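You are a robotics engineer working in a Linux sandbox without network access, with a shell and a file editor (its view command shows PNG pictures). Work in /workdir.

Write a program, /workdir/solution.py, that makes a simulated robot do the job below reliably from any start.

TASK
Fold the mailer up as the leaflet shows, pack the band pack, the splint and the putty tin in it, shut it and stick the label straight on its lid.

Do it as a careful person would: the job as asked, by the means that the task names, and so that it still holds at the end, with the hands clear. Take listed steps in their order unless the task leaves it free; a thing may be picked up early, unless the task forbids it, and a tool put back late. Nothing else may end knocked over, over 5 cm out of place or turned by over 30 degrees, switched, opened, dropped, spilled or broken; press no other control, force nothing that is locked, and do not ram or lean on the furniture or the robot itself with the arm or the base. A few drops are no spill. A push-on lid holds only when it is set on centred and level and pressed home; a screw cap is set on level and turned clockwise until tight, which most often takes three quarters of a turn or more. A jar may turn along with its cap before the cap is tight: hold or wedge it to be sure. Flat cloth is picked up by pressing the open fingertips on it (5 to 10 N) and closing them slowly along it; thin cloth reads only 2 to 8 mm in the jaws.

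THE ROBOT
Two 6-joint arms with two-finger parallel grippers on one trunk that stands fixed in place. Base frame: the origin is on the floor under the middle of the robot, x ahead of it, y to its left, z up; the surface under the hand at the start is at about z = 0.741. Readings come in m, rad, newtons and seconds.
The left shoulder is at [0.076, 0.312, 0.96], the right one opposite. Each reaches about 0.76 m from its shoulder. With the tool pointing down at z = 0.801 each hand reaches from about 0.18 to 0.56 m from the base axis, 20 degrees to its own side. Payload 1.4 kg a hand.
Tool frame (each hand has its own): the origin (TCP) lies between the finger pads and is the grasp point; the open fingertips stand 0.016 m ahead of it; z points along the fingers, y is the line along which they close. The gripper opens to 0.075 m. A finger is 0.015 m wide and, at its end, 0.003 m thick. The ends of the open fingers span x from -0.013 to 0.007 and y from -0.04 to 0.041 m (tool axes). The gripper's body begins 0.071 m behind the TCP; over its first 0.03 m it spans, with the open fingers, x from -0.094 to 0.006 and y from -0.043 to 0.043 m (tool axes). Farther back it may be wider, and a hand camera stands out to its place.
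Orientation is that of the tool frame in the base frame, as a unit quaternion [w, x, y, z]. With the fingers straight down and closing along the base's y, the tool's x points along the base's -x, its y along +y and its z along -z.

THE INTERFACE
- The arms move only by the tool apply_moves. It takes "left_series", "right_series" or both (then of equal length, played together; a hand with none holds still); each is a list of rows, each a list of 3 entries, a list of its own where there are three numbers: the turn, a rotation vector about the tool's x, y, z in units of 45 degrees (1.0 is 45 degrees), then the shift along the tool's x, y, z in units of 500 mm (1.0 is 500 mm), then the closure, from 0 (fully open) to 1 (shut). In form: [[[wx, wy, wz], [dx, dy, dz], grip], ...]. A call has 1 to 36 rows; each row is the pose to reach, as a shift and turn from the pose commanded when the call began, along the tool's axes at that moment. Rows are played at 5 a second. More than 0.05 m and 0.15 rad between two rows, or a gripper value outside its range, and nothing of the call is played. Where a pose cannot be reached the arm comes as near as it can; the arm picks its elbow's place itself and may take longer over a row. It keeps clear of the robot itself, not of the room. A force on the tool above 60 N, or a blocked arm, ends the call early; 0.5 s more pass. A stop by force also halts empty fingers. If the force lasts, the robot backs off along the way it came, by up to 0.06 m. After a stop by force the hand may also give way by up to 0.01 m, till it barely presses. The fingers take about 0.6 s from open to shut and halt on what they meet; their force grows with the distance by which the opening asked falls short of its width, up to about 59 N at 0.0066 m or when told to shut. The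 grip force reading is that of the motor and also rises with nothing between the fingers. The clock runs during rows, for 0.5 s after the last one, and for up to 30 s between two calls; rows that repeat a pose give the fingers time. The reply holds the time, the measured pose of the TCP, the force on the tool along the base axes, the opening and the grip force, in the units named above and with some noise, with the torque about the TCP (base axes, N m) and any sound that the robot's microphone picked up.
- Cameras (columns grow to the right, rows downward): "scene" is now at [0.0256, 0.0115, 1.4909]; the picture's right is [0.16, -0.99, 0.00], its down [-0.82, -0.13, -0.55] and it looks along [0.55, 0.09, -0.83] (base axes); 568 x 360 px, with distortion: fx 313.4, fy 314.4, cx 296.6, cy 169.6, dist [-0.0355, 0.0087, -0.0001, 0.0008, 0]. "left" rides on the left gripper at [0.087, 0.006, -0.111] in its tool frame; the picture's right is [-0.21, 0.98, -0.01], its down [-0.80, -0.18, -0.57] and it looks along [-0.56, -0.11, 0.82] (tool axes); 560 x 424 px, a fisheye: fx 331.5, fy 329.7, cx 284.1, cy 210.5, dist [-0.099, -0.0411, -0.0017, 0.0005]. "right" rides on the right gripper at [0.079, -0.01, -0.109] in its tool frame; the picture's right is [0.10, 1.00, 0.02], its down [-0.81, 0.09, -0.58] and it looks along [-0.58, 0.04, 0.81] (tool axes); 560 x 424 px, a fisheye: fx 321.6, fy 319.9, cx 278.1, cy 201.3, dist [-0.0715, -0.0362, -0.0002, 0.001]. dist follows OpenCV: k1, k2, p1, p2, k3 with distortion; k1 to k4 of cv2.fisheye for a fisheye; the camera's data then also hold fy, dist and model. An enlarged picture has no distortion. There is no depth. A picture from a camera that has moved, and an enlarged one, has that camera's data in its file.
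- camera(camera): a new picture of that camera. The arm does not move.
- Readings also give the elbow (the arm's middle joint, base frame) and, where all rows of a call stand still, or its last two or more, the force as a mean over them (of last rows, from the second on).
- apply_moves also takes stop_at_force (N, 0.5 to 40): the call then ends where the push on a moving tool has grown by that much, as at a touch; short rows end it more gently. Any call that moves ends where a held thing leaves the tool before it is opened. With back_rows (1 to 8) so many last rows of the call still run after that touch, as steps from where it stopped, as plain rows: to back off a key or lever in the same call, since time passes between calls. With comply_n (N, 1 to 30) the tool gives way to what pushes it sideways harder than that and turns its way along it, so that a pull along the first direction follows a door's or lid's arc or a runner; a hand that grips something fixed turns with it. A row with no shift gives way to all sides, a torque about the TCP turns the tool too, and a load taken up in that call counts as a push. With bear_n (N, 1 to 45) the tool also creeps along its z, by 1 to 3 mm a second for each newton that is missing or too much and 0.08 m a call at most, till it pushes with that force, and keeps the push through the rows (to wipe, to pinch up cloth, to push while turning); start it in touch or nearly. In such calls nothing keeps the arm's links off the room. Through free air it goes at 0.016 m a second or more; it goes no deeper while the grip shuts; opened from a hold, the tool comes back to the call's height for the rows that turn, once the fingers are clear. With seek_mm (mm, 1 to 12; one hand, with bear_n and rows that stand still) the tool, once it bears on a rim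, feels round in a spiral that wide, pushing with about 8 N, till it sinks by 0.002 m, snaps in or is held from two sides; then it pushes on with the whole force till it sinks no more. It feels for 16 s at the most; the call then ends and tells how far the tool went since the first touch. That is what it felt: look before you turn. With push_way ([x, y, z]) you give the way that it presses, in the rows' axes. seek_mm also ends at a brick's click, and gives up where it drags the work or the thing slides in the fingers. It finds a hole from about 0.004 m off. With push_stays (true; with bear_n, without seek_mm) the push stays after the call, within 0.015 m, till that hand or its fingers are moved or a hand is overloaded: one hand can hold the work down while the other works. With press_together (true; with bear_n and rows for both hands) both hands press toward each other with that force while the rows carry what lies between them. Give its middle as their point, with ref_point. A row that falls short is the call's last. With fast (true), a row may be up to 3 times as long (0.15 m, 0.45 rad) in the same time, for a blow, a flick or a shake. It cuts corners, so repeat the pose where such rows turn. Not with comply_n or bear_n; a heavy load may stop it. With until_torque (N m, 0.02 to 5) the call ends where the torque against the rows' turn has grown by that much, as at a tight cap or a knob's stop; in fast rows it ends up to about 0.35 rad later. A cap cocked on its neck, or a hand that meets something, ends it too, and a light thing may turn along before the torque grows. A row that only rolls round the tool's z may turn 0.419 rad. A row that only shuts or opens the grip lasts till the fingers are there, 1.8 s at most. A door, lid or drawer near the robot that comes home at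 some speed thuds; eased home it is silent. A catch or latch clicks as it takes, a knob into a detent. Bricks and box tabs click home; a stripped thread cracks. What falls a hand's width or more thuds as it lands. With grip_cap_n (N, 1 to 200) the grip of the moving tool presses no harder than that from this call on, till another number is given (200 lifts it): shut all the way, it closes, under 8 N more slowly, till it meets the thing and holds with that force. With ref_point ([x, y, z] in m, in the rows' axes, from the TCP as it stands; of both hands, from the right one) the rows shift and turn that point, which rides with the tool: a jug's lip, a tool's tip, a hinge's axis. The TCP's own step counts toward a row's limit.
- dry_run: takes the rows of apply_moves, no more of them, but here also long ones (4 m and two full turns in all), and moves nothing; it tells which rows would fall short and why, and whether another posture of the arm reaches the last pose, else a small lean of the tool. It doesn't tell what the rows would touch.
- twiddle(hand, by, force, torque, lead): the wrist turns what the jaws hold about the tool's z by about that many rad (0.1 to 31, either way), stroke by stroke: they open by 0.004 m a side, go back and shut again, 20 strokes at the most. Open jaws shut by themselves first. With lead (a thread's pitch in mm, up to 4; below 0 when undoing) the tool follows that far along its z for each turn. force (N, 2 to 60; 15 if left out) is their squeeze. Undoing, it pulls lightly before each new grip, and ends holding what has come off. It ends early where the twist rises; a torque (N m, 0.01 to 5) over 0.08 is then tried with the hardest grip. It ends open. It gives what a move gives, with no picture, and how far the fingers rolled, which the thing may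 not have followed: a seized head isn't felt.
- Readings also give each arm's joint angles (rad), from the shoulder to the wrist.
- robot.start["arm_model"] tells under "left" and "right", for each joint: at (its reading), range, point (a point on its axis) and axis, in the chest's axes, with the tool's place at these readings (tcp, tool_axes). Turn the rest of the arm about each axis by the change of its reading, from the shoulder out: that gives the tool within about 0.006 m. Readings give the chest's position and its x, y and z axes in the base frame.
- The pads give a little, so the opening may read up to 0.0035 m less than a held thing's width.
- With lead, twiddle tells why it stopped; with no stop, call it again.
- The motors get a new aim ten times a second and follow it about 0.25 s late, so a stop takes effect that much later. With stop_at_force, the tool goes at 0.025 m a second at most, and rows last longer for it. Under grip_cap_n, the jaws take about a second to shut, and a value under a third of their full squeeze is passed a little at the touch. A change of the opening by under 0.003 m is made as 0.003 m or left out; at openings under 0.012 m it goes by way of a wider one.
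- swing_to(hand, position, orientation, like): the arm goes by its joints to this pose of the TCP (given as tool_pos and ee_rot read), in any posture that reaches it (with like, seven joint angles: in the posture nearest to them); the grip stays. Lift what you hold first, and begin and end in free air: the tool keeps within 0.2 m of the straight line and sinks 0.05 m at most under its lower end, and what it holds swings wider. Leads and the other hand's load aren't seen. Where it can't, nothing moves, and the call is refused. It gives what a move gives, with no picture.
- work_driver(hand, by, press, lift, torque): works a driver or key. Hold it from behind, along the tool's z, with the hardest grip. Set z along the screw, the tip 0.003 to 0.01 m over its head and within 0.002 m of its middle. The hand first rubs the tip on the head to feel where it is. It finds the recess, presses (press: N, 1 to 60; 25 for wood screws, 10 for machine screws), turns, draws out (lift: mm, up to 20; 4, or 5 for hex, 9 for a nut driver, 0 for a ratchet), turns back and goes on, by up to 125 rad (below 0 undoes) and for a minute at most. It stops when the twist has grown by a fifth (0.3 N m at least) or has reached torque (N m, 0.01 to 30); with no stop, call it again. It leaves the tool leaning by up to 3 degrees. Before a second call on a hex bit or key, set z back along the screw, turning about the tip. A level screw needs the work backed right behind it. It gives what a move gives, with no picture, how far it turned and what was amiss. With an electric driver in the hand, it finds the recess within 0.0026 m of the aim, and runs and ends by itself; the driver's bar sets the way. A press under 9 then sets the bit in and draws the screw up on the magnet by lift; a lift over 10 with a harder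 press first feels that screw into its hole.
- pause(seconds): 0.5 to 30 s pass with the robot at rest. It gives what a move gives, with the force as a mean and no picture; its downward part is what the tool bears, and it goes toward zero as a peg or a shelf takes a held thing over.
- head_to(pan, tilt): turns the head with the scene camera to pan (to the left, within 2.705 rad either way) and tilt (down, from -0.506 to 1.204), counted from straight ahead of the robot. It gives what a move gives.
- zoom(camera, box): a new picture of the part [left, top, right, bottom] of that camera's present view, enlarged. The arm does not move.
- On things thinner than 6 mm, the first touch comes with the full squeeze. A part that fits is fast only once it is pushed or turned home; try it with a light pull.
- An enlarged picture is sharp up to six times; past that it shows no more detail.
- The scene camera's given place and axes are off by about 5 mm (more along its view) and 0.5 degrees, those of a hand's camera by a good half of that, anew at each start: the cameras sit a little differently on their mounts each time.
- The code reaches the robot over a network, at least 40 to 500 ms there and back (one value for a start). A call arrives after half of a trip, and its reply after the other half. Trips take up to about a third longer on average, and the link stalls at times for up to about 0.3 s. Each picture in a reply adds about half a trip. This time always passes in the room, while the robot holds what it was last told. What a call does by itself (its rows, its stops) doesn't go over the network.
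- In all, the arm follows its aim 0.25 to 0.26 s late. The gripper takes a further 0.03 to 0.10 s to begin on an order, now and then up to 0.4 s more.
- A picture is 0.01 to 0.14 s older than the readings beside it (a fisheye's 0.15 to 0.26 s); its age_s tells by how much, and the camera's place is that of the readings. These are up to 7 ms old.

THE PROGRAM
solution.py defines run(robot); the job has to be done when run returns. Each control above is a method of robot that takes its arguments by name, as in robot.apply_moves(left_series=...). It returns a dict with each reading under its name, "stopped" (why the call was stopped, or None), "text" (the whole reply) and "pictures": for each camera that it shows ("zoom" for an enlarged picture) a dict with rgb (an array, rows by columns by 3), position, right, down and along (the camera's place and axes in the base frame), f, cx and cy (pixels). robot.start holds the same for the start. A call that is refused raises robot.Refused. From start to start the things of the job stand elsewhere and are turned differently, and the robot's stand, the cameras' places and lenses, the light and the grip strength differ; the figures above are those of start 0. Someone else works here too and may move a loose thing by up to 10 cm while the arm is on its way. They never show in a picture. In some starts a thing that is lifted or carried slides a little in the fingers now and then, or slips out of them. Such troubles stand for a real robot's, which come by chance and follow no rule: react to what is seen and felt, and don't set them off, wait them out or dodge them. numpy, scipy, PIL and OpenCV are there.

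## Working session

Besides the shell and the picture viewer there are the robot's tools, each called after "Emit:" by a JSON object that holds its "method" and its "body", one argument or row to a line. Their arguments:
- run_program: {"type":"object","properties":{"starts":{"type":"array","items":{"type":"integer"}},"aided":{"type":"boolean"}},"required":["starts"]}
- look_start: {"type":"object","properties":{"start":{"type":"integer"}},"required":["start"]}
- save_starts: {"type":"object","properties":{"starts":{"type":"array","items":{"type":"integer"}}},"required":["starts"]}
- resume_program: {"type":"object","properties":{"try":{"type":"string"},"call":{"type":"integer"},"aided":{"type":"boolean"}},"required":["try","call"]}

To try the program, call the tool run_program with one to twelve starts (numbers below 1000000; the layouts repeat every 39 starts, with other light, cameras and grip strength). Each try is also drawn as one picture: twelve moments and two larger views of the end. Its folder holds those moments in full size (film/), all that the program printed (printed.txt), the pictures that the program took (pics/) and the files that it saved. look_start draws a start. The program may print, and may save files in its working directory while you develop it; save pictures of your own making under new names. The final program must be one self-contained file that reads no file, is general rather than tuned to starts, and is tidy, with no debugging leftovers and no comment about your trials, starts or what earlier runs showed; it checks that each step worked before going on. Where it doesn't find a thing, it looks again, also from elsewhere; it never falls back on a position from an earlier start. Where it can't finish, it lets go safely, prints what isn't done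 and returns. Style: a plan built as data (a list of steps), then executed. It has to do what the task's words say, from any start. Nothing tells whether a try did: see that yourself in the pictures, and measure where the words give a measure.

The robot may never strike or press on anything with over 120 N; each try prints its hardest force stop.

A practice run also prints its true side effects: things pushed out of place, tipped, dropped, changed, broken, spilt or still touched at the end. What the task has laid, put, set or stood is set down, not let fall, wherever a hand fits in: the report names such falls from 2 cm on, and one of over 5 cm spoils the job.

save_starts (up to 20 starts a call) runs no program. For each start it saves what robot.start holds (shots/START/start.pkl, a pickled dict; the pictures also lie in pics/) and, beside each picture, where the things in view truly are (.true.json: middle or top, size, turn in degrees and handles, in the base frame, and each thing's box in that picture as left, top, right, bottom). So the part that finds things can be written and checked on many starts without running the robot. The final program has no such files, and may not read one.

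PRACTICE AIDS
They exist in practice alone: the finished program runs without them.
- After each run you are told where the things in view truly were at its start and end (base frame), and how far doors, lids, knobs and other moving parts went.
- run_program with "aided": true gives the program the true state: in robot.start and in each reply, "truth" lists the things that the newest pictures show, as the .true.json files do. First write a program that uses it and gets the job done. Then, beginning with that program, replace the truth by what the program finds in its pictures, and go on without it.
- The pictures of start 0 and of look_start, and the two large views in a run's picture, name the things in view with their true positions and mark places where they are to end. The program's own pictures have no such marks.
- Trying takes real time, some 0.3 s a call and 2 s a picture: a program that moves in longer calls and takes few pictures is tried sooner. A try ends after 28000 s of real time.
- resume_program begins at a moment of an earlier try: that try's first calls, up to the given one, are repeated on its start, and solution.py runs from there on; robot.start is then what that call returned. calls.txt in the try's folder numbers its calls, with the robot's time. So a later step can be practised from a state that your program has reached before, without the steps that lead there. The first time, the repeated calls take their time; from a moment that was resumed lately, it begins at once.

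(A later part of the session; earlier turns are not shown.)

```bash
cd /workdir && cat src/motion.py
```

```text
# ---------------------------------------------------------------- keeping clear

FULL_OPENING = 75 * MM
DRAWN_BACK = pose(None, -0.055 * EZ)


def arm_balls(hand, q):
    """Balls that cover an arm from its upper arm to its wrist: centres and radii."""
    _, points, lines = forward(hand, q)
    shoulder, elbow, knuckle, wrist = (points[..., j, :] for j in (1, 2, 3, 4))
    crook = elbow + 0.055 * unit(np.cross(knuckle - elbow, lines[..., 2, :]))
    centres = [wrist - 0.01 * lines[..., 4, :], wrist - 0.07 * lines[..., 4, :], knuckle]
    centres += [knuckle + (crook - knuckle) * s for s in (0.25, 0.5, 0.75, 1)] + [elbow, (shoulder + 2 * elbow) / 3]
    return np.stack(centres, -2), np.array([44, 46, 54, 40, 40, 45, 50, 58, 52]) * MM


def gripper_balls(T, closure):
    half = (1 - closure) * FULL_OPENING / 2 / MM
    balls = [(-44, 0, -115, 40), (86, 0, -122, 20), (50, 0, -122, 12), (15, 0, -122, 12)]
    for s in (-1, 1):
        balls += [(x, s * max(20, half + 10), -70, 33) for x in (-15, -72)]
        balls += [(-20, s * half, -32, 28), (-3, s * half, 2, 14)]
    balls = np.array(balls) * MM
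    return apply(T, balls[:, :3]), balls[:, 3]


def whole_arm(hand, T, closure):
    """Balls for an arm and its gripper at one or more poses, in one list."""
    T = np.reshape(T, (-1, 4, 4))
    (a, ra), (b, rb) = arm_balls(hand, solve_arm(hand, T)[0]), gripper_balls(T, closure)
    return np.concatenate([a, b], 1).reshape(-1, 3), np.tile(np.concatenate([ra, rb]), len(T))


def from_gripper(x, y, z, closure):
    """Roughly how far points in the tool's frame are from the gripper, all in mm."""
    half = (1 - closure) * FULL_OPENING / 2 / MM
    out, ahead, wide = np.abs(y) - half, z - 16, np.abs(x + 44) - 51
    finger = np.maximum.reduce([-out, out - 27, 0.94 * (out - 2.5) + 0.35 * ahead, wide, ahead, -66 - z,
                                0.79 * ahead - 0.61 * (x + 7)])
    plate = np.maximum.reduce([wide, np.abs(y) - 43, np.abs(z + 76) - 14])
    motor = np.maximum(np.sqrt((x + 47) ** 2 + y ** 2) - 34, np.abs(z + 120) - 35)
    camera = np.sqrt((x - np.clip(x, -20, 86)) ** 2 + y ** 2 + (z + 122) ** 2) - np.clip(x / 4, 8, 20)
    return np.minimum.reduce([finger, plate, motor, camera]), np.sqrt(x ** 2 + out ** 2 + ahead ** 2)


def nearest(centres, radii, points, reach=0.0):
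    """For each set of balls, its least distance from points (or from balls with the radii in reach)."""
    flat, points = centres.reshape(-1, 3).astype(np.float32), points.astype(np.float32)
    squares = (flat ** 2).sum(1)[:, None] - 2 * flat @ points.T + (points ** 2).sum(1)
    least = (np.sqrt(np.maximum(squares, 0)) - np.float32(reach)).min(1)
    return (least.reshape(centres.shape[:2]) - radii).min(1)


class Room:
    """What one arm has to keep clear of: the table, points of things, the other arm and the robot's trunk."""

    def __init__(self, arm, table, points, other):
        self.arm, self.hand, self.load, self.table, self.points, self.other = arm, arm.hand, arm.load, table, points, other

    def from_other_arm(self, T, closure):
        (arm, arm_radii), (tool, tool_radii) = arm_balls(self.hand, solve_arm(self.hand, T)[0]), gripper_balls(T, closure)
        return nearest(np.concatenate([arm, tool], 1), np.concatenate([arm_radii, tool_radii]), *self.other)

    def from_robot(self, T, closure):
        """The least gap to the other arm and the trunk. The robot guards its trunk by the poses that it reads."""
        q = self.arm.read_joints(T)
        parts = np.concatenate([apply(forward(self.hand, q)[0], np.array([(-44, 0, -85), (86, 0, -122)]) * MM),
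                                arm_balls(self.hand, q)[0][:, [0, 2, 3, 4]]], 1)
        trunk = np.maximum(parts[..., 0] - (0.225, 0.182, 0.185, 0.205, 0.2, 0.195), parts[..., 2] - 0.96).min(1)
        return np.minimum(self.from_other_arm(T, closure), trunk) - self.arm.wariness

    def clearance(self, T, closure, touching=False):
        """The least gap at each pose. A touching tool is forgiven what is close to its fingertips."""
        arm, arm_radii = arm_balls(self.hand, solve_arm(self.hand, T)[0])
        half = (1 - closure) * FULL_OPENING / 2 / MM
        corners = [(x, s * y, z) for x in (7, -95) for s in (-1, 1) for y, z in ((half + 27, -50), (43, -66))]
        corners += [(104, 0, -118), (90, 0, -104)] + ([] if touching else [(0, -half, 17), (0, half, 17)])
        gaps = np.minimum(apply(T, np.array(corners) * MM)[..., 2].min(1), (arm[..., 2] - arm_radii).min(1))
        gaps -= self.table + CARD
        gaps = np.minimum(gaps, self.from_robot(T, closure))
        left = np.flatnonzero(gaps > -0.02) if len(self.points) else []
        for first in range(0, len(left), 100):
            some = left[first:first + 100]
            back = inverse(T[some]).astype(np.float32) / np.float32(MM)
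            x, y, z = np.moveaxis(back[:, :3, :3] @ self.points.T.astype(np.float32) + back[:, :3, 3:], 1, 0)
            away, from_tips = from_gripper(x, y, z, closure)
            if touching:
                away += np.maximum(0, 16 - 0.3 * from_tips)
            gaps[some] = np.minimum.reduce([gaps[some], away.min(1) * MM,
                                            nearest(arm[some, :6], arm_radii[:6], self.points)])
        if self.load and len(self.points) and not touching:
            gaps = np.minimum(gaps, nearest(T[:, None, :3, 3], self.load, self.points))
        return gaps

    def route(self, start, goal, closure, random):
        """Joint vectors of a free way between two poses."""
        ends = np.array([start, goal])
        end_joints, end_gaps = solve_arm(self.hand, ends)[0], self.clearance(ends, closure)
        weights = np.array([0.4, 0.4, 0.3, 0.2, 0.2, 0.12])

        def free(a, b, margin):
            q = np.linspace(a, b, 3 + int(np.linalg.norm((b - a) * weights) / 0.012))
            off_ends = np.linalg.norm((q[:, None] - end_joints) * weights, axis=2)
            wanted = np.minimum(margin, (end_gaps - 0.002 + 0.08 * off_ends).min(1))
            return np.all(self.clearance(forward(self.hand, q)[0], closure) >= wanted)

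        if free(*end_joints, 0.015):
            return end_joints
        for count, spread, margin in ((60, 0.05, 0.015), (200, 0.09, 0.015), (300, 0.04, 0.008), (400, 0.1, 0.004)):
            shares = np.clip(random.uniform(-0.5, 1.5, (count, 1)), 0, 1)
            T = forward(self.hand, end_joints[0] + shares * (end_joints[1] - end_joints[0]))[0]
            T[:, :3, 3] += (random.normal(0, 0.5, (count, 3)) + random.uniform(0, 2.5, (count, 1)) * EZ
                            - random.uniform(0, 1.5, (count, 1)) * T[:, :3, 2]) * spread
            T[:, :3, :3] = T[:, :3, :3] @ rot(random.normal(0, 2 * spread, (count, 3)))
            q, room = solve_arm(self.hand, T)
            nodes = np.vstack([end_joints, q[(room > 0.05) & (self.clearance(T, closure) > margin)]])
            lengths = np.linalg.norm((nodes[:, None] - nodes) * weights, axis=2) + 0.01
            lengths[0, 1] = lengths[1, 0] = 0
            tried = set()
            for _ in range(150):
                before = dijkstra(lengths, indices=1, return_predecessors=True)[1]
                if before[0] < 0:
                    break
                way = [0]
                while way[-1] != 1:
                    way.append(before[way[-1]])
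                for a, b in zip(way, way[1:]):
                    if (a, b) not in tried and not free(nodes[a], nodes[b], margin):
                        lengths[a, b] = lengths[b, a] = 0
                        for node in {a, b} - {0, 1}:
                            lengths[node] *= 1.15
                            lengths[:, node] *= 1.15
                        break
                    tried.add((a, b))
                else:
                    return nodes[way]
        raise Trouble(f"the {self.hand} hand has no free way")


def _turns():
    """Tool orientations spread over all that point down or sideways."""
    turns = []
    for tilt, count in ((0, 1), (12, 8), (24, 12), (35, 16), (45, 24), (54, 24), (66, 24), (78, 24), (90, 24)):
        for lean in np.arange(count) * 2 * math.pi / count:
            tip_over = rot(tilt * DEG * np.array([math.cos(lean), math.sin(lean), 0]))
            turns += [tip_over @ rot(EZ * heading * DEG) @ axes(-EZ, EX) for heading in range(0, 360, 15)]
    return np.array(turns)


TURNS = _turns()


@dataclass
class Stop:
    """A station of a stroke: the tool poses that would do there, in the work's frame, and what each costs."""

    poses: np.ndarray
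    costs: np.ndarray
    angles: dict = field(default_factory=dict)  # the mailer's creases by then
    force: tuple = (0, 0, 0)  # to push with
    at: tuple = TIP  # the point of the tool that pushes
    without: tuple = ()  # what may be brushed
    closure: float = 1.0
    speed: float = 0.07  # of the way to it
    grasps: np.ndarray = None  # for each pose, the number of its grasp: that stays the same from stop to stop
    draws_back: bool = False  # whether the open fingers have to come or go along their own line here
    swing: float = 42  # how far the tool may turn on the way to it


def closure_for(opening):
    return 1 - opening * MM / FULL_OPENING


def touch(point, normal=None, like=None, finger=None, turns=TURNS, **more):
    """A stop with the fingertips at a point (mm), lying on a surface with this normal.

    like gives each orientation a cost. Of open fingers, the one that lies toward finger is meant.
    """
    costs = like(turns) if like else np.zeros(len(turns))
    turns, costs = turns[np.isfinite(costs)], costs[np.isfinite(costs)]
    place, thickness = np.asarray(point) * MM - turns @ TIP, 2.5 * MM
    if finger is not None:
        thickness /= 2
        half = (1 - more["closure"]) * FULL_OPENING / 2 + thickness
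        place -= turns[:, :, 1] * (half * np.sign(turns[:, :, 1] @ finger))[:, None]
    if normal is not None:
        place += np.outer(np.abs(normal @ turns) @ [8 * MM, thickness, 0], normal)
    return Stop(pose(turns, place), costs, **more)


def either(stops, dislike=1.0):
    """One stop with the poses of several; the earlier ones are liked better."""
    return replace(stops[0], grasps=None, poses=np.vstack([stop.poses for stop in stops]),
                   costs=np.concatenate([stop.costs + dislike * k for k, stop in enumerate(stops)]))


def pinching(stops):
    return [replace(stop, draws_back=k in (0, len(stops) - 1)) for k, stop in enumerate(stops)]


def near(axis, way, degrees, both_ways=False):
    """A liking for orientations with a tool axis (0, 1, 2) along a way, or either way; none beyond so many degrees."""
    def cost(turns):
        cosine = turns[:, :, axis] @ unit(way)
        off = np.arccos(np.clip(np.abs(cosine) if both_ways else cosine, -1, 1)) / (degrees * DEG)
        return np.where(off < 1, off ** 2, np.inf)
    return cost


def both(*likings):
    return lambda turns: sum(liking(turns) for liking in likings)


def plan_stroke(frame, stops, rooms):
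    """A pose for each stop, such that the arm stays in reach, keeps clear and turns little; with their cost."""
    trail, total, last, last_grasps = [], None, None, None
    for stop, room in zip(stops, rooms):
        T = frame @ stop.poses
        q, reach = solve_arm(room.hand, T)
        cost = stop.costs + 0.1 * q[:, 4] ** 4 + 6 * np.minimum(0, SIDE[room.hand] * T[:, 1, 2]) ** 2
        if np.any(stop.force):
            pushed = pushing(room.hand, T, frame[:3, :3] @ stop.force, stop.at)
            reach = np.minimum(reach, solve_arm(room.hand, pushed)[1])
            cost += (gap(T, pushed)[0] / 0.12) ** 2
        cost += np.where(reach > 0.04, (np.maximum(0, 0.3 - reach) / 0.2) ** 2, np.inf)
        kept = np.flatnonzero(np.isfinite(cost))
        before = np.zeros(len(kept), int)
        if last is not None and len(kept):
            cosine = (T[kept, :3, :3].reshape(-1, 9) @ last.reshape(-1, 9).T - 1) / 2
            ways = np.where(cosine > math.cos(stop.swing * DEG), 8 * (1 - cosine) * (42 / stop.swing) ** 2 + total, np.inf)
            if stop.grasps is not None and last_grasps is not None:
                ways[stop.grasps[kept, None] != last_grasps] = np.inf
            cost[kept] += ways.min(1)
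            before, kept = ways.argmin(1)[np.isfinite(cost[kept])], kept[np.isfinite(cost[kept])]
        gaps = room.clearance(T[kept], stop.closure, touching=True) if len(kept) else np.zeros(0)
        if stop.draws_back and len(kept):
            gaps = np.minimum(gaps, room.clearance(T[kept] @ DRAWN_BACK, closure_for(44), touching=True))
        if np.any(stop.force) and len(kept):
            gaps = np.minimum(gaps, room.from_robot(pushed[kept], stop.closure))
        cost = cost[kept] + (np.maximum(0, 0.014 - gaps) / 0.006) ** 2
        best = [k for k in np.argsort(cost)[:500] if gaps[k] > 0]
        if not best:
            lack = "no room" if len(kept) else "no reach"
            raise Trouble(f"the {room.hand} hand has {lack} at stop {len(trail)} of its stroke")
        total, chosen = cost[best], kept[best]
        last, last_grasps = T[chosen, :3, :3], None if stop.grasps is None else stop.grasps[chosen]
        trail.append((T[chosen], before[best]))
    poses, k = [], 0
    for T, before in reversed(trail):
        poses.append(T[k])
        k = before[k]
    return np.array(poses[::-1]), float(total[0])


# ---------------------------------------------------------------- moving

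class Arm:
    """One arm: what it was told, what it reads, and how its true pose differs from the read one."""

    # wrist zeros, turn and shift of the base, sag of four joints, play of two, turn and shift of the camera
    USUAL = np.array([0] * 9 + [0.0005, 0.0002, 0.0005, 0.0003, 0.0025, 0.0015] + [0] * 6, float)
    SPREAD = np.array([0.04] * 3 + [0.011] * 3 + [0.009] * 3 + [0.0003, 0.0003, 0.002, 0.001, 0.0015, 0.001]
                      + [0.005] * 3 + [0.003] * 3)

    def __init__(self, hand, start):
        self.hand = hand
        self.errors = self.USUAL
        self.load = 0.0  # radius of what it carries
        self.wariness = 0.0  # a wider berth for the robot itself, after it has balked
        self.update(start)
        self.closure = float(np.clip(1 - self.opening / FULL_OPENING, 0, 1))
        self.told = self.sent = self.read
        self.trend = np.zeros(6)
        self.mount = inverse(self.read) @ View(start["pictures"][hand]).given

    def update(self, reply):
        self.read = read_pose(reply, self.hand)
        self.opening = reply[self.hand + "_opening"]
        self.force = np.array(reply[self.hand + "_contact_force"])

    def send(self, read):
        """The pose to send for a wanted reading: each joint is led by as much as its friction holds it back."""
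        before, q = solve_arm(self.hand, np.array([self.told, read]))[0]
        self.trend = np.clip(self.trend + (q - before) / 0.004, -1, 1)
        led = forward(self.hand, q + JOINT_LAG * self.trend)[0]
        self.told, self.sent = read, blend(self.sent, led, 1 / max(1, *np.divide(gap(self.sent, led), (0.049, 0.147))))
        return self.sent

    @staticmethod
    def _bend(torques, errors):
        bend = np.zeros_like(torques)
        bend[..., 3:] += errors[:3]
        bend[..., 1:5] += errors[9:13] * torques[..., 1:5]
        bend[..., 3:5] += errors[13:15] * np.tanh(torques[..., 3:5] / 0.1)
        return bend

    def _base(self, errors):
        return pose(None, errors[6:9]) @ about(ARM_BASE[self.hand], errors[3:6])

    def true_at(self, q, torques, errors):
        return self._base(errors) @ forward(self.hand, q + self._bend(torques, errors))[0]

    def to_true(self, read):
        q = solve_arm(self.hand, read)[0]
        return self.true_at(q, gravity_torques(self.hand, q), self.errors)

    def read_joints(self, true):
        q = solve_arm(self.hand, inverse(self._base(self.errors)) @ true)[0]
        return np.clip(q - self._bend(gravity_torques(self.hand, q), self.errors), JOINT_LOW + 0.02, JOINT_HIGH - 0.02)

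    def to_read(self, true):
        return forward(self.hand, self.read_joints(true))[0]

    def camera_mount(self, errors=None):
        errors = self.errors if errors is None else errors
        return self.mount @ pose(rot(errors[15:18]), errors[18:21])

    @property
    def at(self):
        return self.to_true(self.read)

    @property
    def aim(self):
        return self.to_true(self.told)


class Rig:
    """The robot, moved by true poses of its tools."""

    def __init__(self, robot):
        self.robot = robot
        self.arms = {hand: Arm(hand, robot.start) for hand in HANDS}
        self.reply = robot.start
        self.heard = ""

    def note(self, reply):
        self.reply = reply
        self.heard += reply["text"]
        for arm in self.arms.values():
            arm.update(reply)
        return reply

    def wait(self, seconds=0.5):
        self.note(self.robot.pause(seconds=seconds))

    def come_to_rest(self, hand):
        """After a stop, makes the commanded pose known again: it becomes the one that is read."""
        arm, read = self.arms[hand], self.arms[hand].read
        with contextlib.suppress(self.robot.Refused):
            self.note(self.robot.swing_to(hand=hand, position=read[:3, 3].tolist(), orientation=quaternion(read),
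                                          like=reading_from_joints(hand, solve_arm(hand, read)[0])))
        arm.told = arm.sent = read

    def move(self, paths, speed=0.1, **options):
        """Plays paths of equal length together: {hand: [pose or (pose, closure), ...]}."""
        return self.play(self.rows_along({hand: [(self.arms[hand].to_read(goal[0]), goal[1]) if isinstance(goal, tuple)
                                                 else (self.arms[hand].to_read(goal), None) for goal in path]
                                          for hand, path in paths.items()}, speed), **options)

    def rows_along(self, paths, speed):
        rows = {hand: [] for hand in paths}
        last = {hand: (self.arms[hand].told, self.arms[hand].closure) for hand in paths}
        for goals, pace in zip(zip(*paths.values()), np.broadcast_to(speed, len(next(iter(paths.values()))))):
            goals = {hand: (T, last[hand][1] if closure is None else closure) for hand, (T, closure) in zip(paths, goals)}
            gaps = np.array([gap(last[hand][0], goals[hand][0]) for hand in paths])
            count = max(1, math.ceil(5 * np.max(gaps / [pace, 0.5]) - 0.05))
            shares = np.arange(1, count + 1) / count
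            for hand in paths:
                (A, a), (B, b) = last[hand], goals[hand]
                rows[hand] += zip(blend(A, B, shares), a + (b - a) * shares)
            last = goals
        return rows

    def follow(self, hand, joints, closure):
        """Goes through joint vectors as briskly as rows allow; the fingers move half way."""
        q = np.vstack([np.linspace(a, b, 200) for a, b in zip(joints, joints[1:])])
        T = forward(hand, q)[0]
        shifts, turns = gap(T[:-1], T[1:])
        rows = np.cumsum(np.maximum(shifts / 0.033, turns / 0.105))
        count = max(1, math.ceil(rows[-1]))
        chosen = np.searchsorted(rows, rows[-1] * np.arange(1, count + 1) / count - 1e-9) + 1
        closures = [self.arms[hand].closure] * (count // 2) + [closure] * count
        return self.play({hand: list(zip(self.arms[hand].to_read(T[chosen]), closures))})

    def play(self, rows, slips=4, **options):
        """Plays rows of read poses and closures; tells whether all were played to the full.

        Card that only brushes both fingers stops the robot like a lost thing: so many such slips are passed over.
        """
        total = len(next(iter(rows.values())))
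        size = math.ceil(total / math.ceil(total / 36))
        for first in range(0, total, size):
            series, before = {}, {hand: dict(vars(self.arms[hand])) for hand in rows}
            for hand, steps in rows.items():
                arm, steps = self.arms[hand], steps[first:first + size]
                moves = inverse(arm.sent) @ np.array([arm.send(T) for T, _ in steps])
                series[hand + "_series"] = [[(rotvec(T[:3, :3]) / (45 * DEG)).tolist(), (T[:3, 3] / 0.5).tolist(),
                                             float(np.clip(closure, 0, 1))] for T, (_, closure) in zip(moves, steps)]
                arm.closure = steps[-1][1]
            try:
                reply = self.note(self.robot.apply_moves(**series, **options))
            except self.robot.Refused as refusal:
                for hand in rows:
                    vars(self.arms[hand]).update(before[hand])
                raise Trouble(f"a move was refused: {refusal}") from refusal
            if not reply["stopped"] and "out of reach" not in reply["text"]:
                continue
            for arm in self.arms.values():
                arm.wariness += 0.008 * bool(re.search("would meet|near the", reply["text"]) and arm.wariness < 0.02)
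            wanted = {hand: [(arm.told, arm.closure)] for hand, arm in self.arms.items()}
            slipped = re.search(r"row (\d+).*left the tool", reply["text"])
            for hand in HANDS if slipped else rows:
                if reply["stopped"] or f"{hand} hand out of reach" in reply["text"]:
                    self.come_to_rest(hand)
            if not (slipped and slips):
                return False
            rest = {hand: steps[min(first + int(slipped[1]), total) - 1:] for hand, steps in rows.items()}
            wanted.update({hand: steps[:1] for hand, steps in rest.items()})
            return self.play(self.rows_along(wanted, 0.16), slips - 1) and self.play(rest, slips - 1, **options)
        return True

    def grip(self, hand, closure, **options):
        return self.play({hand: [(self.arms[hand].told, closure)] * 2}, **options)
```

```bash
cd /workdir && grep -n "^def " src/fold.py; sed -n '/^def eased/,/^$/p;/^def leaning/,/^$/p;/^def clamp_front/,/^$/p' src/fold.py; sed -n '/^def find_mailer/,/^def /p' src/look.py
```

```text
9:def side_of(panel):
13:def ear_prising(ear, push):
32:def by_handle(hand, handle, angles, opening=0, along=20):
46:def tipping(hand, handle, crease, angles):
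53:def crease_push(panel, angles, radius, length=200):
58:def eased(stops):
64:def back_lifting(ear, angles):
77:def back_pressing(hand, now, over):
90:def leaning(out, lean, skews=(-12, 0, 12)):
99:def rearing(panel, edge, out, way, back, lean, length, depth):
123:def front_turning(x, now, over, lean):
128:def ear_turning(ear, angles, over):
143:def ear_pressing(ear, angles):
158:def side_panels(hand):
162:def side_angles(hand, outer, rolled):
168:def side_rolling(hand, y, angles):
191:def side_seating(hand, *stations):
199:def side_raising(hand, angles, lean):
209:def bend_over(bench, stroke, dwell=8):
218:def handle_of(bench):
222:def begin_at_ear(bench, ears, stops_for):
240:def prise_ear(bench, attempt):
248:def raise_ear(bench, attempt):
255:def crease_wall(bench, attempt, wall, spots):
268:def raise_front(bench, attempt, over):
274:def lift_back(bench, attempt):
287:def raise_back(bench, attempt):
293:def fold_ear(bench, attempt, ear):
300:def raise_side(bench, attempt, hand):
306:def stand_walls(bench):
320:def seat_side(bench, hand):
336:def clamp_front(bench, stroke):
344:def lock_side(bench, attempt, hand):
def eased(stops):
    """The same stops backwards, with the push fading out."""
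    return [replace(stop, force=np.array(stop.force) * share)
            for stop, share in zip(stops[::-1], np.linspace(0.7, 0, len(stops)))]

def leaning(out, lean, skews=(-12, 0, 12)):
    """Orientations whose fingers close across a crease and lean outward from it, with their costs."""
    crease, tilts = np.cross(out, EZ), np.tile(np.arange(-56, 57, 8), 2)
    turns = (rot(-crease * lean * DEG) @ rot(np.outer(tilts, out) * DEG)
             @ np.repeat([axes(-EZ, crease), axes(-EZ, -crease)], len(tilts) // 2, 0))
    return (np.vstack([rot(EZ * skew * DEG) @ turns for skew in skews]),
            np.concatenate([(tilts / 45) ** 2 + abs(skew) / 30 for skew in skews]))

def clamp_front(bench, stroke):
    """Holds the tray down by its front wall, for the other hand's stroke."""
    hand, angles = OTHER[stroke.hand], bench.angles
    grasps = [astride("front", SIDE[hand] * x, -96, angles, [angles["front"]], 90 + SIDE[hand] * np.arange(0, 51, 10))
              for x in (0, 20, 40, 55, 68)]
    bench.clamp(hand, bench.holding_pose(hand, either(pinching(grasps)), [stroke], 18), 18)

def find_mailer(bench):
    """Measures the mailer's place and creases."""
    eyes, height = bench.eyes, bench.mailer[2, 3]
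    middle, half = ((0, 0.025, 0.09), (0.25, 0.18)) if "right side" in bench.achieved else (HUB, (0.33, 0.26))
    guesses = [bench.seen] + [bench.angles] * (bench.angles != bench.seen)

    def find():
        mailer = bench.mailer
        for turns in ((-30, -15, 0, 15, 30), range(0, 360, 15)):
            fit = MailerFit(eyes.close_up(apply(mailer, middle), *half), height, bench.locked_creases())
            mailer, angles, cover = fit.track(mailer, guesses, turns)
            if angles["lid"] > LOWERED and "right side" in bench.achieved:
                angles["lid"] = lid_angle(fit.view, mailer)
                angles["tuck"] = 100 if angles["lid"] > 60 else 72
            if cover > 0.86:
                return mailer, angles
            whole = MailerFit(eyes.overview(), height)
            mailer = whole.unpack(whole.locate(whole.state(mailer, bench.seen), [0]))[0]
        return (mailer, angles) if cover > 0.75 else None

    mailer, bench.seen = eyes.search("mailer", find)
    bench.shift(mailer)
    bench.angles = dict(bench.seen)


def item_near(bench, name, spot):
```

```bash
cd /workdir && cp -r src old/src_146 && python3 - <<'E'
import sys;sys.path.insert(0,'tools')
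from ed import *
sub('src/shut.py','def flap_nipping(hand, flap, angles, over, push):','def flap_nipping(hand, flap, angles, over, rest, push):',
 'return way + eased([stop(95, 30)] + [stop(angle) for angle in (95, 115, 135, 153)])','return way + eased([stop(rest, 30)] + [stop(angle) for angle in np.linspace(rest, over - 3, 4)])',
 '"tuck", bench.angles, 172, 5)','"tuck", bench.angles, 140, 75, 5)','bench.angles, 156, 3.2)','bench.angles, 156, 95, 3.2)')
sub('src/plan.py','crease("tuck"), 85, 65, TRAY','crease("tuck"), 58, 50, TRAY')
E
cat > exp/l3.py <<'E'
def tell(b,tag):
    b.rig.grip('right',b.arms['right'].closure);T=TRUE_ANGLES
    log(f" {tag}: tip{b.tip('left')} F{b.mailer[:3,:3].T@b.arms['left'].force} o{b.arms['left'].opening*1e3:.0f} box{b.mailer[:3,:3].T@(np.array(TRUTH['mailer']['centre'])-b.mailer[:3,3])*1e3}",*(SHORT[n]+' %.1f'%T[n]+'?'*(n not in FRESH) for n in ('lid','tuck','front','back') if n in T))
def go(b):
    UNTIL.append('shut the lid');b.attempts.clear();execute(b,PLAN)
    @wrapped(Bench,'play')
    def _(old,b,st,**k):
        for i in range(len(st.stops)):
            old(b,st[i:i+1],**k)
            tell(b,'%.0f/%.0f f%.1f'%(st.stops[i].angles['lid'],st.stops[i].angles['tuck'],np.linalg.norm(st.stops[i].force)))
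    shut_lid(b,0);b.step_back();find_mailer(b)
E
sh r.sh 146_start261 645 l3
```

```text
(no output)
```

Emit:
{"method": "resume_program", "body": {
  "try": "146_start261",
  "call": 645,
  "aided": true
}}

```text
start 261: the program ran to its end; ended at 1715 s after 116 calls; force stops 0; side effects: none; picture: runs/148_start261/film.png
truly, at the start (base frame, m): mailer middle [0.42, 0.025, 0.746], turned 11.0 degrees; band pack middle [0.515, 0.321, 0.754], turned 27.0 degrees; mailer inside top [0.419, 0.029, 0.748], turned 11.0 degrees; splint middle [0.31, 0.382, 0.754], turned -74.0 degrees; putty tin middle [0.251, -0.194, 0.755], turned 95.0 degrees; label middle [0.591, -0.216, 0.82], turned -69.0 degrees; mailer left front ear middle [0.313, -0.09, 0.746], turned to -0.0 degrees (shut 90.0, open 0.0); mailer left outer wall middle [0.288, -0.002, 0.746], turned to 0.0 degrees (shut 90.0, open 0.0); mailer left wall top middle [0.253, -0.008, 0.746], turned to 0.0 degrees (shut 90.0, open 0.0); mailer front wall middle [0.438, -0.066, 0.746], turned to 0.0 degrees (shut 90.0, open 0.0); mailer left inner wall middle [0.22, -0.015, 0.746], turned to 0.0 degrees (shut 90.0, open 0.0); mailer left lid wing middle [0.271, 0.184, 0.746], turned to 0.0 degrees (shut 90.0, open 0.0); mailer left back ear middle [0.277, 0.09, 0.746], turned to 0.0 degrees (shut 90.0, open 0.0); mailer lid middle [0.384, 0.206, 0.746], turned to -0.0 degrees (shut 90.0, open 0.0); mailer back wall middle [0.402, 0.116, 0.746], turned to -0.0 degrees (shut 90.0, open 0.0); mailer tuck flap middle [0.367, 0.292, 0.746], turned to -0.0 degrees (shut 90.0, open 0.0)
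truly, at the end (base frame, m): mailer middle [0.423, 0.045, 0.746], turned -88.0 degrees; band pack middle [0.42, 0.098, 0.757], turned -170.0 degrees; mailer inside top [0.427, 0.045, 0.748], turned -88.0 degrees; splint middle [0.432, -0.018, 0.757], turned -175.0 degrees; putty tin middle [0.425, 0.038, 0.758], turned 12.0 degrees; label middle [0.591, -0.216, 0.82], turned -69.0 degrees; mailer left wall top middle [0.42, 0.145, 0.81], turned to 80.3 degrees (shut 90.0, open 0.0); mailer left outer wall middle [0.419, 0.149, 0.778], turned to 89.6 degrees (shut 90.0, open 0.0); mailer left inner wall middle [0.42, 0.142, 0.78], turned to 99.0 degrees (shut 90.0, open 0.0); mailer left lid wing middle [0.42, 0.138, 0.784], turned to 89.1 degrees (shut 90.0, open 0.0)
truly, parts that move: mailer left front ear turns from 90 (shut) to 0 (open) degrees: -0 at the start, -0 to -0 on the way, -0 at the end; mailer left outer wall turns from 90 (shut) to 0 (open) degrees: 0 at the start, 0 to 89.6 on the way, 89.6 at the end; mailer left wall top turns from 90 (shut) to 0 (open) degrees: 0 at the start, 0 to 80.3 on the way, 80.3 at the end; mailer front wall turns from 90 (shut) to 0 (open) degrees: 0 at the start, 0 to 89.5 on the way, 89.2 at the end; mailer left inner wall turns from 90 (shut) to 0 (open) degrees: 0 at the start, 0 to 99 on the way, 99 at the end; mailer left lid wing turns from 90 (shut) to 0 (open) degrees: 0 at the start, -0.4 to 153.2 on the way, 89.1 at the end; mailer left back ear turns from 90 (shut) to 0 (open) degrees: 0 at the start, 0 to 0 on the way, 0 at the end; mailer lid turns from 90 (shut) to 0 (open) degrees: -0 at the start, -0 to 91 on the way, 91 at the end
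```

```bash
cd /workdir; r=$(ls runs | tail -1); W=170 sh g.sh $r "bend the lid" 70 | grep -v MOVED
```

```text
STEP [1451s #653] bend the lid's wings (0)
 SEEN [414 40 744] -89 | lid=6 Lw=49 Rw=50
STEP [1489s #665] bend the tuck flap (0)
 SEEN [423 44 744] -87 | lid=9 tuck=38 Lw=48 Rw=48
STEP [1521s #675] fold the tuck flap (0)
 SEEN [427 45 744] -87 | lid=9 tuck=77 Lw=48 Rw=49
STEP [1550s #685] fold the left wing (0)
 SEEN [427 45 744] -88 | lid=7 tuck=77 Lw=86 Rw=48
STEP [1600s #703] fold the right wing (0)
 SEEN [428 45 744] -87 | lid=6 tuck=77 Lw=86 Rw=90
END [1645s #719] real 331
 6/77 f0.0: tip[-19 45 188] F[-0 -2 1] o48 box[0 -11 2] lid 5.7 tuck 79.3 F 89.3 B 90.1
 8/89 f1.3: tip[-20 35 180] F[1 1 2] o45 box[0 -11 2] lid 9.8 tuck 90.1 F 89.3 B 90.1
 10/100 f2.6: tip[-20 30 172] F[-0 -3 2] o41 box[0 -11 2] lid 12.3 tuck 101.3 F 89.4 B 90.2
 12/112 f3.9: tip[-21 27 164] F[1 0 4] o34 box[0 -10 2] lid 15.0 tuck 115.8 F 89.4 B 90.2
 20/130 f2.3: tip[-19 14 156] F[-2 -2 4] o28 box[0 -10 2] lid 19.6 tuck 120.9 F 89.4 B 91.2
 33/130 f2.3: tip[-20 -4 143] F[-0 0 5] o28 box[0 -10 2] lid 32.2 tuck 120.9 F 89.4 B 91.2
 45/130 f2.5: tip[-20 -20 125] F[1 -0 6] o29 box[0 -10 2] lid 45.6 tuck 119.7 F 89.4 B 91.2
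 58/130 f2.4: tip[-21 -29 105] F[0 -0 3] o29 box[-0 -7 2] lid 59.2 tuck 118.9 F 89.4 B 91.2
 70/130 f2.3: tip[-20 -35 83] F[-1 0 2] o29 box[-0 -6 2] lid 72.0 tuck 118.0 F 89.4 B 91.2
 70/130 f2.3: tip[-21 -34 84] F[0 0 1] o29 box[-0 -5 2] lid 71.9 tuck 118.1 F 89.4 B 91.2
 70/130 f2.3: tip[-21 -34 84] F[0 -0 1] o29 box[-0 -5 2] lid 71.9 tuck 118.1 F 89.4 B 91.2
 70/130 f2.3: tip[-21 -34 84] F[0 0 1] o29 box[-0 -5 2] lid 71.9 tuck 118.1 F 89.4 B 91.2
 72/130 f2.6: tip[-21 -39 88] F[-1 -1 1] o42 box[-0 -4 2] lid 69.4 tuck 102.9 F 89.4 B 91.2
 75/130 f3.1: tip[-20 -47 88] F[-1 0 1] o61 box[-0 -4 2] lid 71.5 tuck 102.3 F 89.4 B 91.2
 83/130 f4.0: tip[-19 -51 73] F[-0 1 2] o61 box[-0 -4 2] lid 81.6 tuck 96.9 F 89.4 B 91.2
 90/130 f5.0: tip[-19 -52 60] F[0 1 3] o61 box[-0 -4 2] lid 89.6 tuck 90.0 F 89.1 B 91.2
 90/130 f12.0: tip[-18 -54 57] F[-1 1 9] o61 box[-0 -4 2] lid 91.0 tuck 88.6 F 89.2 B 91.2
 90/130 f0.0: tip[-23 -58 63] F[-0 1 -0] o61 box[-0 -5 2] lid 91.0 tuck 88.6 F 89.2 B 91.2
 60/130 f0.0: tip[-23 -47 179] F[0 -1 -0] o70 box[-0 -5 2] lid 91.0 tuck 88.6 F 89.2 B 91.2
 SEEN [434 46 744] -88 | lid=90
```

```bash
cd /workdir && sed -n '/^BENDS/,$p' src/sight.py; grep -n "LOWERED" src/*.py
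```

```text
BENDS = {"back": (0, 112), "lid": (-12, 96), "front": (0, 115), "tuck": (-8, 110),
         **{f"{hand} {name}": span for hand in HANDS for name, span in (
             ("outer", (0, 92)), ("rolled", (0, 182)), ("front ear", (-45, 120)), ("back ear", (-30, 120)), ("wing", (-8, 112)))}}
LOWERED = 36  # the angle from which the lid hides its flaps
BEND_INDEX = {name: 3 + k for k, name in enumerate(BENDS)}


def rolled(angles, hand):
    return angles[f"{hand} top"] + angles[f"{hand} inner"]


class MailerFit:
    """Finds the place and the creases with which the mailer looks as in a view."""

    def __init__(self, view, height, locked=None):
        self.view, self.height, self.contrast, self.locked = view, height, greenness(view.rgb), locked or {}
        self.expected = None  # the likeliest state
        teal = tealness(view.rgb)
        parts = blobs(closed(teal > 0.5, 7), 1200)
        if not parts:
            raise Trouble("the mailer is not in sight")
        self.card = binary_fill_holes(parts[0])
        self.gain = cv2.resize(np.maximum(teal, 0.5 * self.card) - 0.4, None, fx=0.5, fy=0.5, interpolation=cv2.INTER_AREA)
        dx, dy = (cv2.Sobel(cv2.GaussianBlur(self.contrast, (0, 0), 0.7), -1, *order) for order in ((1, 0), (0, 1)))
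        edges, heading = cv2.Canny(dx.astype(np.int16), dy.astype(np.int16), 18, 30, L2gradient=True) > 0, np.arctan2(-dy, -dx)
        self.from_edges = np.array([cv2.distanceTransform(
            (~(edges & (np.abs(wrap(heading - k * math.pi / 8)) < 0.5))).astype(np.uint8), cv2.DIST_L2, 3) for k in range(16)])

    @staticmethod
    def state(mailer, angles):
        angles = {**angles, **{f"{hand} rolled": rolled(angles, hand) for hand in HANDS}}
        return np.array([*mailer[:2, 3], yaw_of(mailer), *(angles[name] for name in BENDS)])

    def unpack(self, x):
        angles = {name: float(x[k]) for name, k in BEND_INDEX.items()}
        for hand in HANDS:
            roll = angles.pop(f"{hand} rolled")
            angles[f"{hand} top"] = float(np.interp(roll, (0, 65, 110, 180), (0, 5, 36, 80)))
            angles[f"{hand} inner"] = roll - angles[f"{hand} top"]
        return level(x[0], x[1], self.height, x[2]), {**angles, **self.locked}

    def places(self, x):
        mailer, angles = self.unpack(x)
        return mailer @ np.array(list(folded(angles).values())[1:])

    def rims(self, places):
        """The rims of the faces that are turned to the camera, and points a little outside them."""
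        eyes = apply(inverse(places), self.view.pose[:3, 3])[RIM_OWNERS]
        points = RIM + np.outer(np.sign(eyes[:, 2]), EZ) * CARD / 2
        T = places[RIM_OWNERS]
        return np.einsum("nij,knj->kni", T[:, :3, :3], [points, points + MM * RIM_OUTWARD]) + T[:, :3, 3]

    def silhouette(self, places):
        mask = np.zeros(self.gain.shape, np.uint8)
        for T, panel in zip(places, PANELS.values()):
            cv2.fillPoly(mask, [np.round(4 * self.view.project(apply(T, panel[3])) - 2).astype(np.int32)], 1, shift=3)
        return mask

    def showing(self, places, mask):
        """For each point of the rims: its pixel, the way across the rim there, and how clearly it ought to show."""
        back, rims = inverse(places), self.rims(places)
        eyes, points = apply(back, self.view.pose[:3, 3]), apply(back, rims[0])
        rays = unit(eyes[:, None] - points)
        ahead = (CARD / 2 - points[..., 2]) / (rays[..., 2] + 1e-9)
        hides = (panel_at(points + rays * ahead[..., None]) == np.arange(len(places))[:, None]) & (ahead > 4 * MM)
        own = rays[RIM_OWNERS, np.arange(len(RIM))]
        pixels, beyond = self.view.project(rims)
        lengthwise = self.view.project(rims[0] + np.cross(rims[1] - rims[0], places[RIM_OWNERS, :3, 2])) - pixels
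        across = unit(lengthwise[:, ::-1] * (1, -1))
        across *= np.sign(np.sum(across * (beyond - pixels), 1))[:, None]
        stands_out = sample(mask, (pixels + 5 * across)[None] / 2)[0] == 0
        cut_shows = RIM_CUT & (np.sum(own * RIM_OUTWARD, 1) > 0.3)
        clear = ~hides.any(0) & (stands_out | cut_shows) & self.view.inside(pixels) & (np.abs(own[:, 2]) > 0.02)
        length = np.linalg.norm(lengthwise, axis=1)
        return pixels, across, clear * length / length.max()

    def weights(self, x):
        places = self.places(x)
        return self.showing(places, self.silhouette(places))[2]

    def covering(self, x):
        return np.sum(self.gain, where=self.silhouette(self.places(x)) > 0)

    def score(self, x, blur=2.0):
        places = self.places(x)
        mask = self.silhouette(places)
        pixels, across, weights = self.showing(places, mask)
        columns, rows = np.clip(pixels.round().astype(int), 0, self.view.size - 1).T
        away = self.from_edges[np.round(np.arctan2(across[:, 1], across[:, 0]) * 8 / math.pi).astype(int) % 16, rows, columns]
        surprise = np.interp(np.abs(x - self.expected)[3:], (0, 15, 25, 60), (0, 1, 1, 6)).sum()
        return weights @ (np.exp(-(away / blur) ** 2) - 0.4) + 0.2 * np.sum(self.gain, where=mask > 0) - surprise

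    def refine(self, x, reaches=(7, 4, 2.5), give=4.0):
        """The nearest good fit, and the panels of it whose rims are not where they should show."""
        x, agree = fit_outline(self.view, self.contrast, lambda x: self.rims(self.places(x)), x,
                               np.array([0.01, 0.01, 0.06] + [give] * len(BENDS)), reaches, lambda x: 0.3 * self.weights(x))
        x[3:] = np.clip(x[3:], *np.transpose(list(BENDS.values())))
        weights = self.weights(x)
        missing, due = np.bincount(RIM_OWNERS, weights * ~agree), np.bincount(RIM_OWNERS, weights)
        return x, [name for name, a, b in zip(PANELS, missing, due) if a > 1.5 + 0.25 * b]

    def locate(self, x, turns):
        """Shifts and turns the mailer as it is till it covers the card in the picture."""
        def centred(x):
            middles = [self.view.on_plane(np.argwhere(mask).mean(0)[::-1] * scale, self.height) if mask.any() else 0
                       for mask, scale in ((self.card[::2, ::2], 2), (self.silhouette(self.places(x)), 2))]
            return x + np.pad((middles[0] - middles[1])[:2], (0, len(x) - 2))

        ways = np.eye(len(x))[:3]
        x = max([x] + [centred(centred(x + ways[2] * turn * DEG)) for turn in turns], key=self.covering)
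        for step in (8, 4, 4, 2, 2):
            for way in ways * np.array([[MM], [MM], [0.4 * DEG]]):
                x = max((x + k * step * way for k in (0, -1, 1)), key=self.covering)
        return x

    def scan(self, x, names, step):
        """The best state with any angle of a crease, or of a side wall's two: it stays rolled up only when upright."""
        index = [BEND_INDEX[name] for name in names]
        grid = np.stack(np.meshgrid(*(np.arange(*BENDS[name], step) for name in names)), -1).reshape(-1, len(names))
        grid = grid[(grid[:, -1] < 135) | (grid[:, 0] > 78)]
        states = np.tile(x, (len(grid), 1))
        states[:, index] = grid
        return max([x, *states], key=lambda y: self.score(y, 1.5 + step / 4))

    def track(self, mailer, guesses, turns):
        """From where the mailer was and what its creases may be to what they are; and how well that covers the card."""
        self.expected = self.state(mailer, guesses[-1])
        x, doubtful = max((self.refine(self.locate(self.state(mailer, angles), turns)) for angles in guesses),
                          key=lambda fit: self.score(fit[0]))
        doubtful += [name for name in PANELS if np.ptp([angles.get(name, 0) for angles in guesses]) > 3]
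        for _ in range(3):
            y, doubtful = x, set(doubtful) - set(self.locked)
            if {"back", "lid"} & doubtful:
                y = self.scan(y if self.locked.get("left outer") else self.scan(y, ["back"], 1.5), ["lid"], 2)
            for name in BENDS:
                hand = name.split()[0]
                if name.endswith("outer") and set(side_panels(hand)[:3]) & doubtful:
                    y = self.scan(y, [name, f"{hand} rolled"], 7.5)
                elif name in doubtful and name not in ("back", "lid"):
                    y = self.scan(y, [name], 2.5)
            if y is x:
                break
            y, doubtful = self.refine(y)
            if self.score(y) < self.score(x) + 0.5:
                break
            x = y
        mask = self.silhouette(self.places(x)) > 0
        mask[mask] = self.view.on_plane(2 * np.argwhere(mask)[:, ::-1], self.height)[:, 0] > IN_SIGHT
        card = cv2.resize(self.card.astype(np.uint8), mask.shape[::-1]) > 0
        return *self.unpack(x), np.sum(mask & card) / np.sum(mask | card)


def lid_angle(view, mailer):
    """A lowered lid has much the same outline at any angle. Its fold tells it: from behind, the first edge across the box."""
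    angles, beside_label = np.arange(LOWERED, 93, 0.25), [(x, 244, 0) for x in (*range(-84, -50), *range(64, 84))]
    places = mailer @ np.array([folded({"back": 90, "lid": angle})["lid"] for angle in angles])
    shades = hues(sample(view.rgb, view.project(apply(places, np.array(beside_label) * MM))))
    steps = np.linalg.norm(np.median(shades[8:] - shades[:-8], axis=1), axis=1)
    steps[unit(apply(inverse(places[:-8]), view.pose[:3, 3]))[:, 2] > -0.04] = 0
    first = np.argmax(steps >= min(0.08, steps.max()))
    return float(min(90, angles[first + np.argmax(steps[first:first + 10]) + 4]))
src/look.py:82:            if angles["lid"] > LOWERED and "right side" in bench.achieved:
src/sight.py:96:LOWERED = 36  # the angle from which the lid hides its flaps
src/sight.py:247:    angles, beside_label = np.arange(LOWERED, 93, 0.25), [(x, 244, 0) for x in (*range(-84, -50), *range(64, 84))]
src/slide.py:142:        goal = best_place(bench, stand, action, 1.2 + 0.1 * round_) if stand.ahead and bench.angles["lid"] < LOWERED else bench.mailer
src/work.py:78:        known = {name: self.angles[name] for name in PANELS if flat(name) or name in LID_PANELS[1:] and self.angles["lid"] > LOWERED}
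```

```bash
cd /workdir && cat tools/bads.py; sh p.sh <<'E'
from bads import *
import pickle
for r in (234,239,265,270):
    B=pickle.load(open(f'runs/146_start{r}/bads.pkl','rb'))
    print(r,[(b['call'],round(b['e']),round(b['truth'].get('tuck',-1)),round(b['truth'].get('lid',-1))) for b in B if b['truth'].get('tuck',0)>20][:4])
E
```

```text
import sys;sys.path[:0]=['tools','.']
from lidv import *
from trk import draw
from mont import mont
def bad(run,call):
    b=[b for b in pickle.load(open(f'/workdir/runs/{run}/bads.pkl','rb')) if b['call']==call][0]
    v=load(run,call);v.pose=b['pose'];return MailerFit(v,b['height'],b['locked']),b
import os;os.chdir('/workdir')
234 [(466, 72, 38, -1), (492, 73, 37, -1), (521, 61, 39, 40), (534, 61, 39, 46)]
239 [(525, 72, 34, -1), (542, 76, 34, -1), (550, 76, 34, -1), (581, 58, 42, -1)]
265 [(577, 62, 38, 40), (588, 62, 38, 54), (602, 68, 32, 55), (603, 40, 32, 55)]
270 [(507, 76, 34, 1), (523, 76, 34, 0), (539, 80, 30, -1)]
```

```bash
cd /workdir && sh p.sh <<'E'
from bads import *
ims=[]
for r,c in ((234,466),(239,525),(270,507)):
    f,b=bad(f'146_start{r}',c)
    m,a,cv=f.track(b['mailer'],b['guesses'],b['turns'])
    print(r,[ (round(g['tuck']),round(g['lid'])) for g in b['guesses']],round(a['tuck']),round(a['lid']),{k:v for k,v in b['truth'].items() if k in('lid','tuck')})
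    for t in range(25,111,5):
        sc=[(f.score(f.state(m,{**a,'tuck':t,'lid':l})),l) for l in np.arange(-2,14,.5)]
        print(t,'%.0f@%.0f'%max(sc),end='; ')
    print()
    ims.append(f.view.rgb)
cv2.imwrite('tmp/m.png',np.hstack([cv2.resize(i,(568,400)) for i in ims])[...,::-1])
E
```

```text
234 [(0, -1), (43, -1)] 110 4 {'tuck': 37.9}
25 1059@8; 30 1078@6; 35 1095@4; 40 1084@6; 45 1085@6; 50 1085@5; 55 1086@5; 60 1086@5; 65 1087@5; 70 1088@5; 75 1088@5; 80 1089@5; 85 1090@5; 90 1091@4; 95 1093@4; 100 1095@4; 105 1109@4; 110 1111@4; 
239 [(0, -1), (43, -1)] 106 4 {'tuck': 33.7}
25 1068@6; 30 1079@4; 35 1086@4; 40 1080@5; 45 1080@5; 50 1079@4; 55 1080@4; 60 1081@4; 65 1082@4; 70 1083@4; 75 1084@4; 80 1085@4; 85 1086@4; 90 1087@4; 95 1088@4; 100 1090@4; 105 1102@4; 110 1104@4; 
270 [(0, -1), (43, -1)] 110 4 {'tuck': 34.1, 'lid': 1.3}
25 1035@7; 30 1051@5; 35 1057@4; 40 1047@5; 45 1047@5; 50 1048@4; 55 1050@4; 60 1051@4; 65 1052@4; 70 1052@4; 75 1053@4; 80 1054@4; 85 1055@4; 90 1056@4; 95 1057@4; 100 1059@4; 105 1072@4; 110 1073@4; [ WARN:0@8.173] global loadsave.cpp:1063 imwrite_ Unsupported depth image for selected encoder is fallbacked to CV_8U.
```

View /workdir/tmp/m.png

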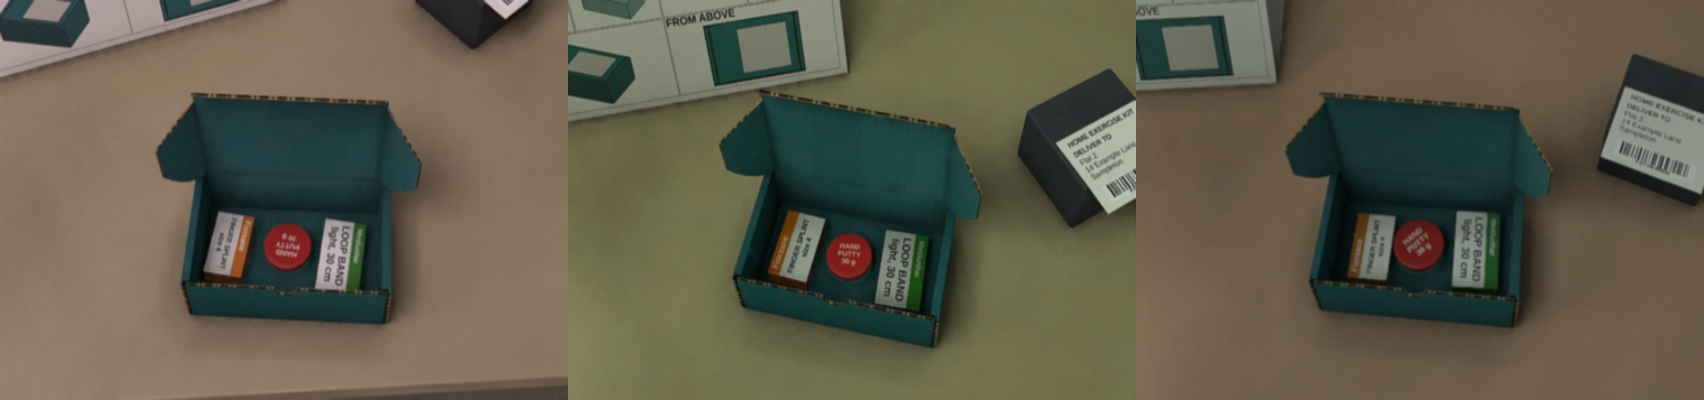

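```bash
cd /workdir && sed -n 1,25p tools/lidv.py; ls runs/148_start261/pics | grep -E "zoom.png" | tail -6; sh p.sh <<'E'
from bads import *
import pickle,glob
S=pickle.load(open('runs/148_start261/snaps.pkl','rb'))
print([s['call'] for s in S])
E
sed -n '/^class Eyes/,/^def /p' src/look.py
```

```text
import sys,json,glob,pickle;sys.path[:0]=['tools','.']
from solution import *
from builtins import print
from pic import zoomfile
def load(run,call):
    f=zoomfile(run,call);d=json.load(open(f[:-3]+'json'));d['rgb']=cv2.imread(f)[...,::-1];return View(d)
if __name__=='__main__':
  for f in sorted(glob.glob('runs/120*/bads.pkl')):
    run=f.split('/')[1]
    for b in [b for b in pickle.load(open(f,'rb')) if b['guesses'][-1]['lid']>30][:1]:
        v=load(run,b['call']);v.pose=b['pose']
        A={**b['guesses'][0],'lid':70,'tuck':100}
        M,A,c=MailerFit(v,b['height'],{**b['locked'],**{n:A[n] for n in('tuck','left wing','right wing')},'front':89.5,'back':90.5}).track(b['mailer'],[b['guesses'][0],A],b['turns'])
        angles=np.arange(36,93,.25);across=np.array([(x,244,0) for x in (*range(-84,-50),*range(64,84))])*MM
        P=np.array([apply(M@folded({'back':90.5,'lid':a})['lid'],across) for a in angles]);sh=hues(sample(v.rgb,v.project(P)))
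        st=np.linalg.norm(np.median(sh[8:]-sh[:-8],axis=1),axis=1)
        print(run,'%.0f %.2f'%(A['lid'],c),' '.join('%d'%(100*st[k:k+8].max()) for k in range(0,len(st),8)))
730_zoom.png
740_zoom.png
751_zoom.png
769_zoom.png
786_zoom.png
829_zoom.png
[653, 665, 675, 685, 703, 719]
class Eyes:
    """The head camera, with what is known of the error in its given pose."""

    def __init__(self, rig):
        self.rig, self.correction, self.head, self.whole = rig, np.eye(4), None, None

    def corrected(self, reply, camera):
        view = View(reply["pictures"][camera])
        view.pose = view.given @ self.correction
        return view

    def turn(self, head):
        if head != self.head:
            self.head = head
            self.rig.note(self.rig.robot.head_to(pan=head[0], tilt=head[1]))
            self.rig.wait()
            self.overview()

    def overview(self):
        self.whole = self.corrected(self.rig.robot.camera(camera="scene"), "scene")
        return self.whole

    def close_up(self, point, half_width, half_height):
        """An enlarged view that shows so many metres round a point."""
        whole = self.whole
        half = np.minimum(whole.focal * (half_width, half_height) / apply(inverse(whole.pose), point)[2], whole.size / 2 - 1)
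        middle = np.clip(whole.project(point), half, whole.size - half)
        box = [int(v) for v in (*(middle - half), *(middle + half))]
        return self.corrected(self.rig.robot.zoom(camera="scene", box=box), "zoom")

    def search(self, what, find):
        """Calls find() with the head turned this way and that till it gives something."""
        for head in HEAD_POSES:
            self.turn(head)
            with contextlib.suppress(Trouble):
                if (found := find()) is not None:
                    return found
        raise Trouble(f"the {what} is not to be seen")


def find_blank(bench):
```

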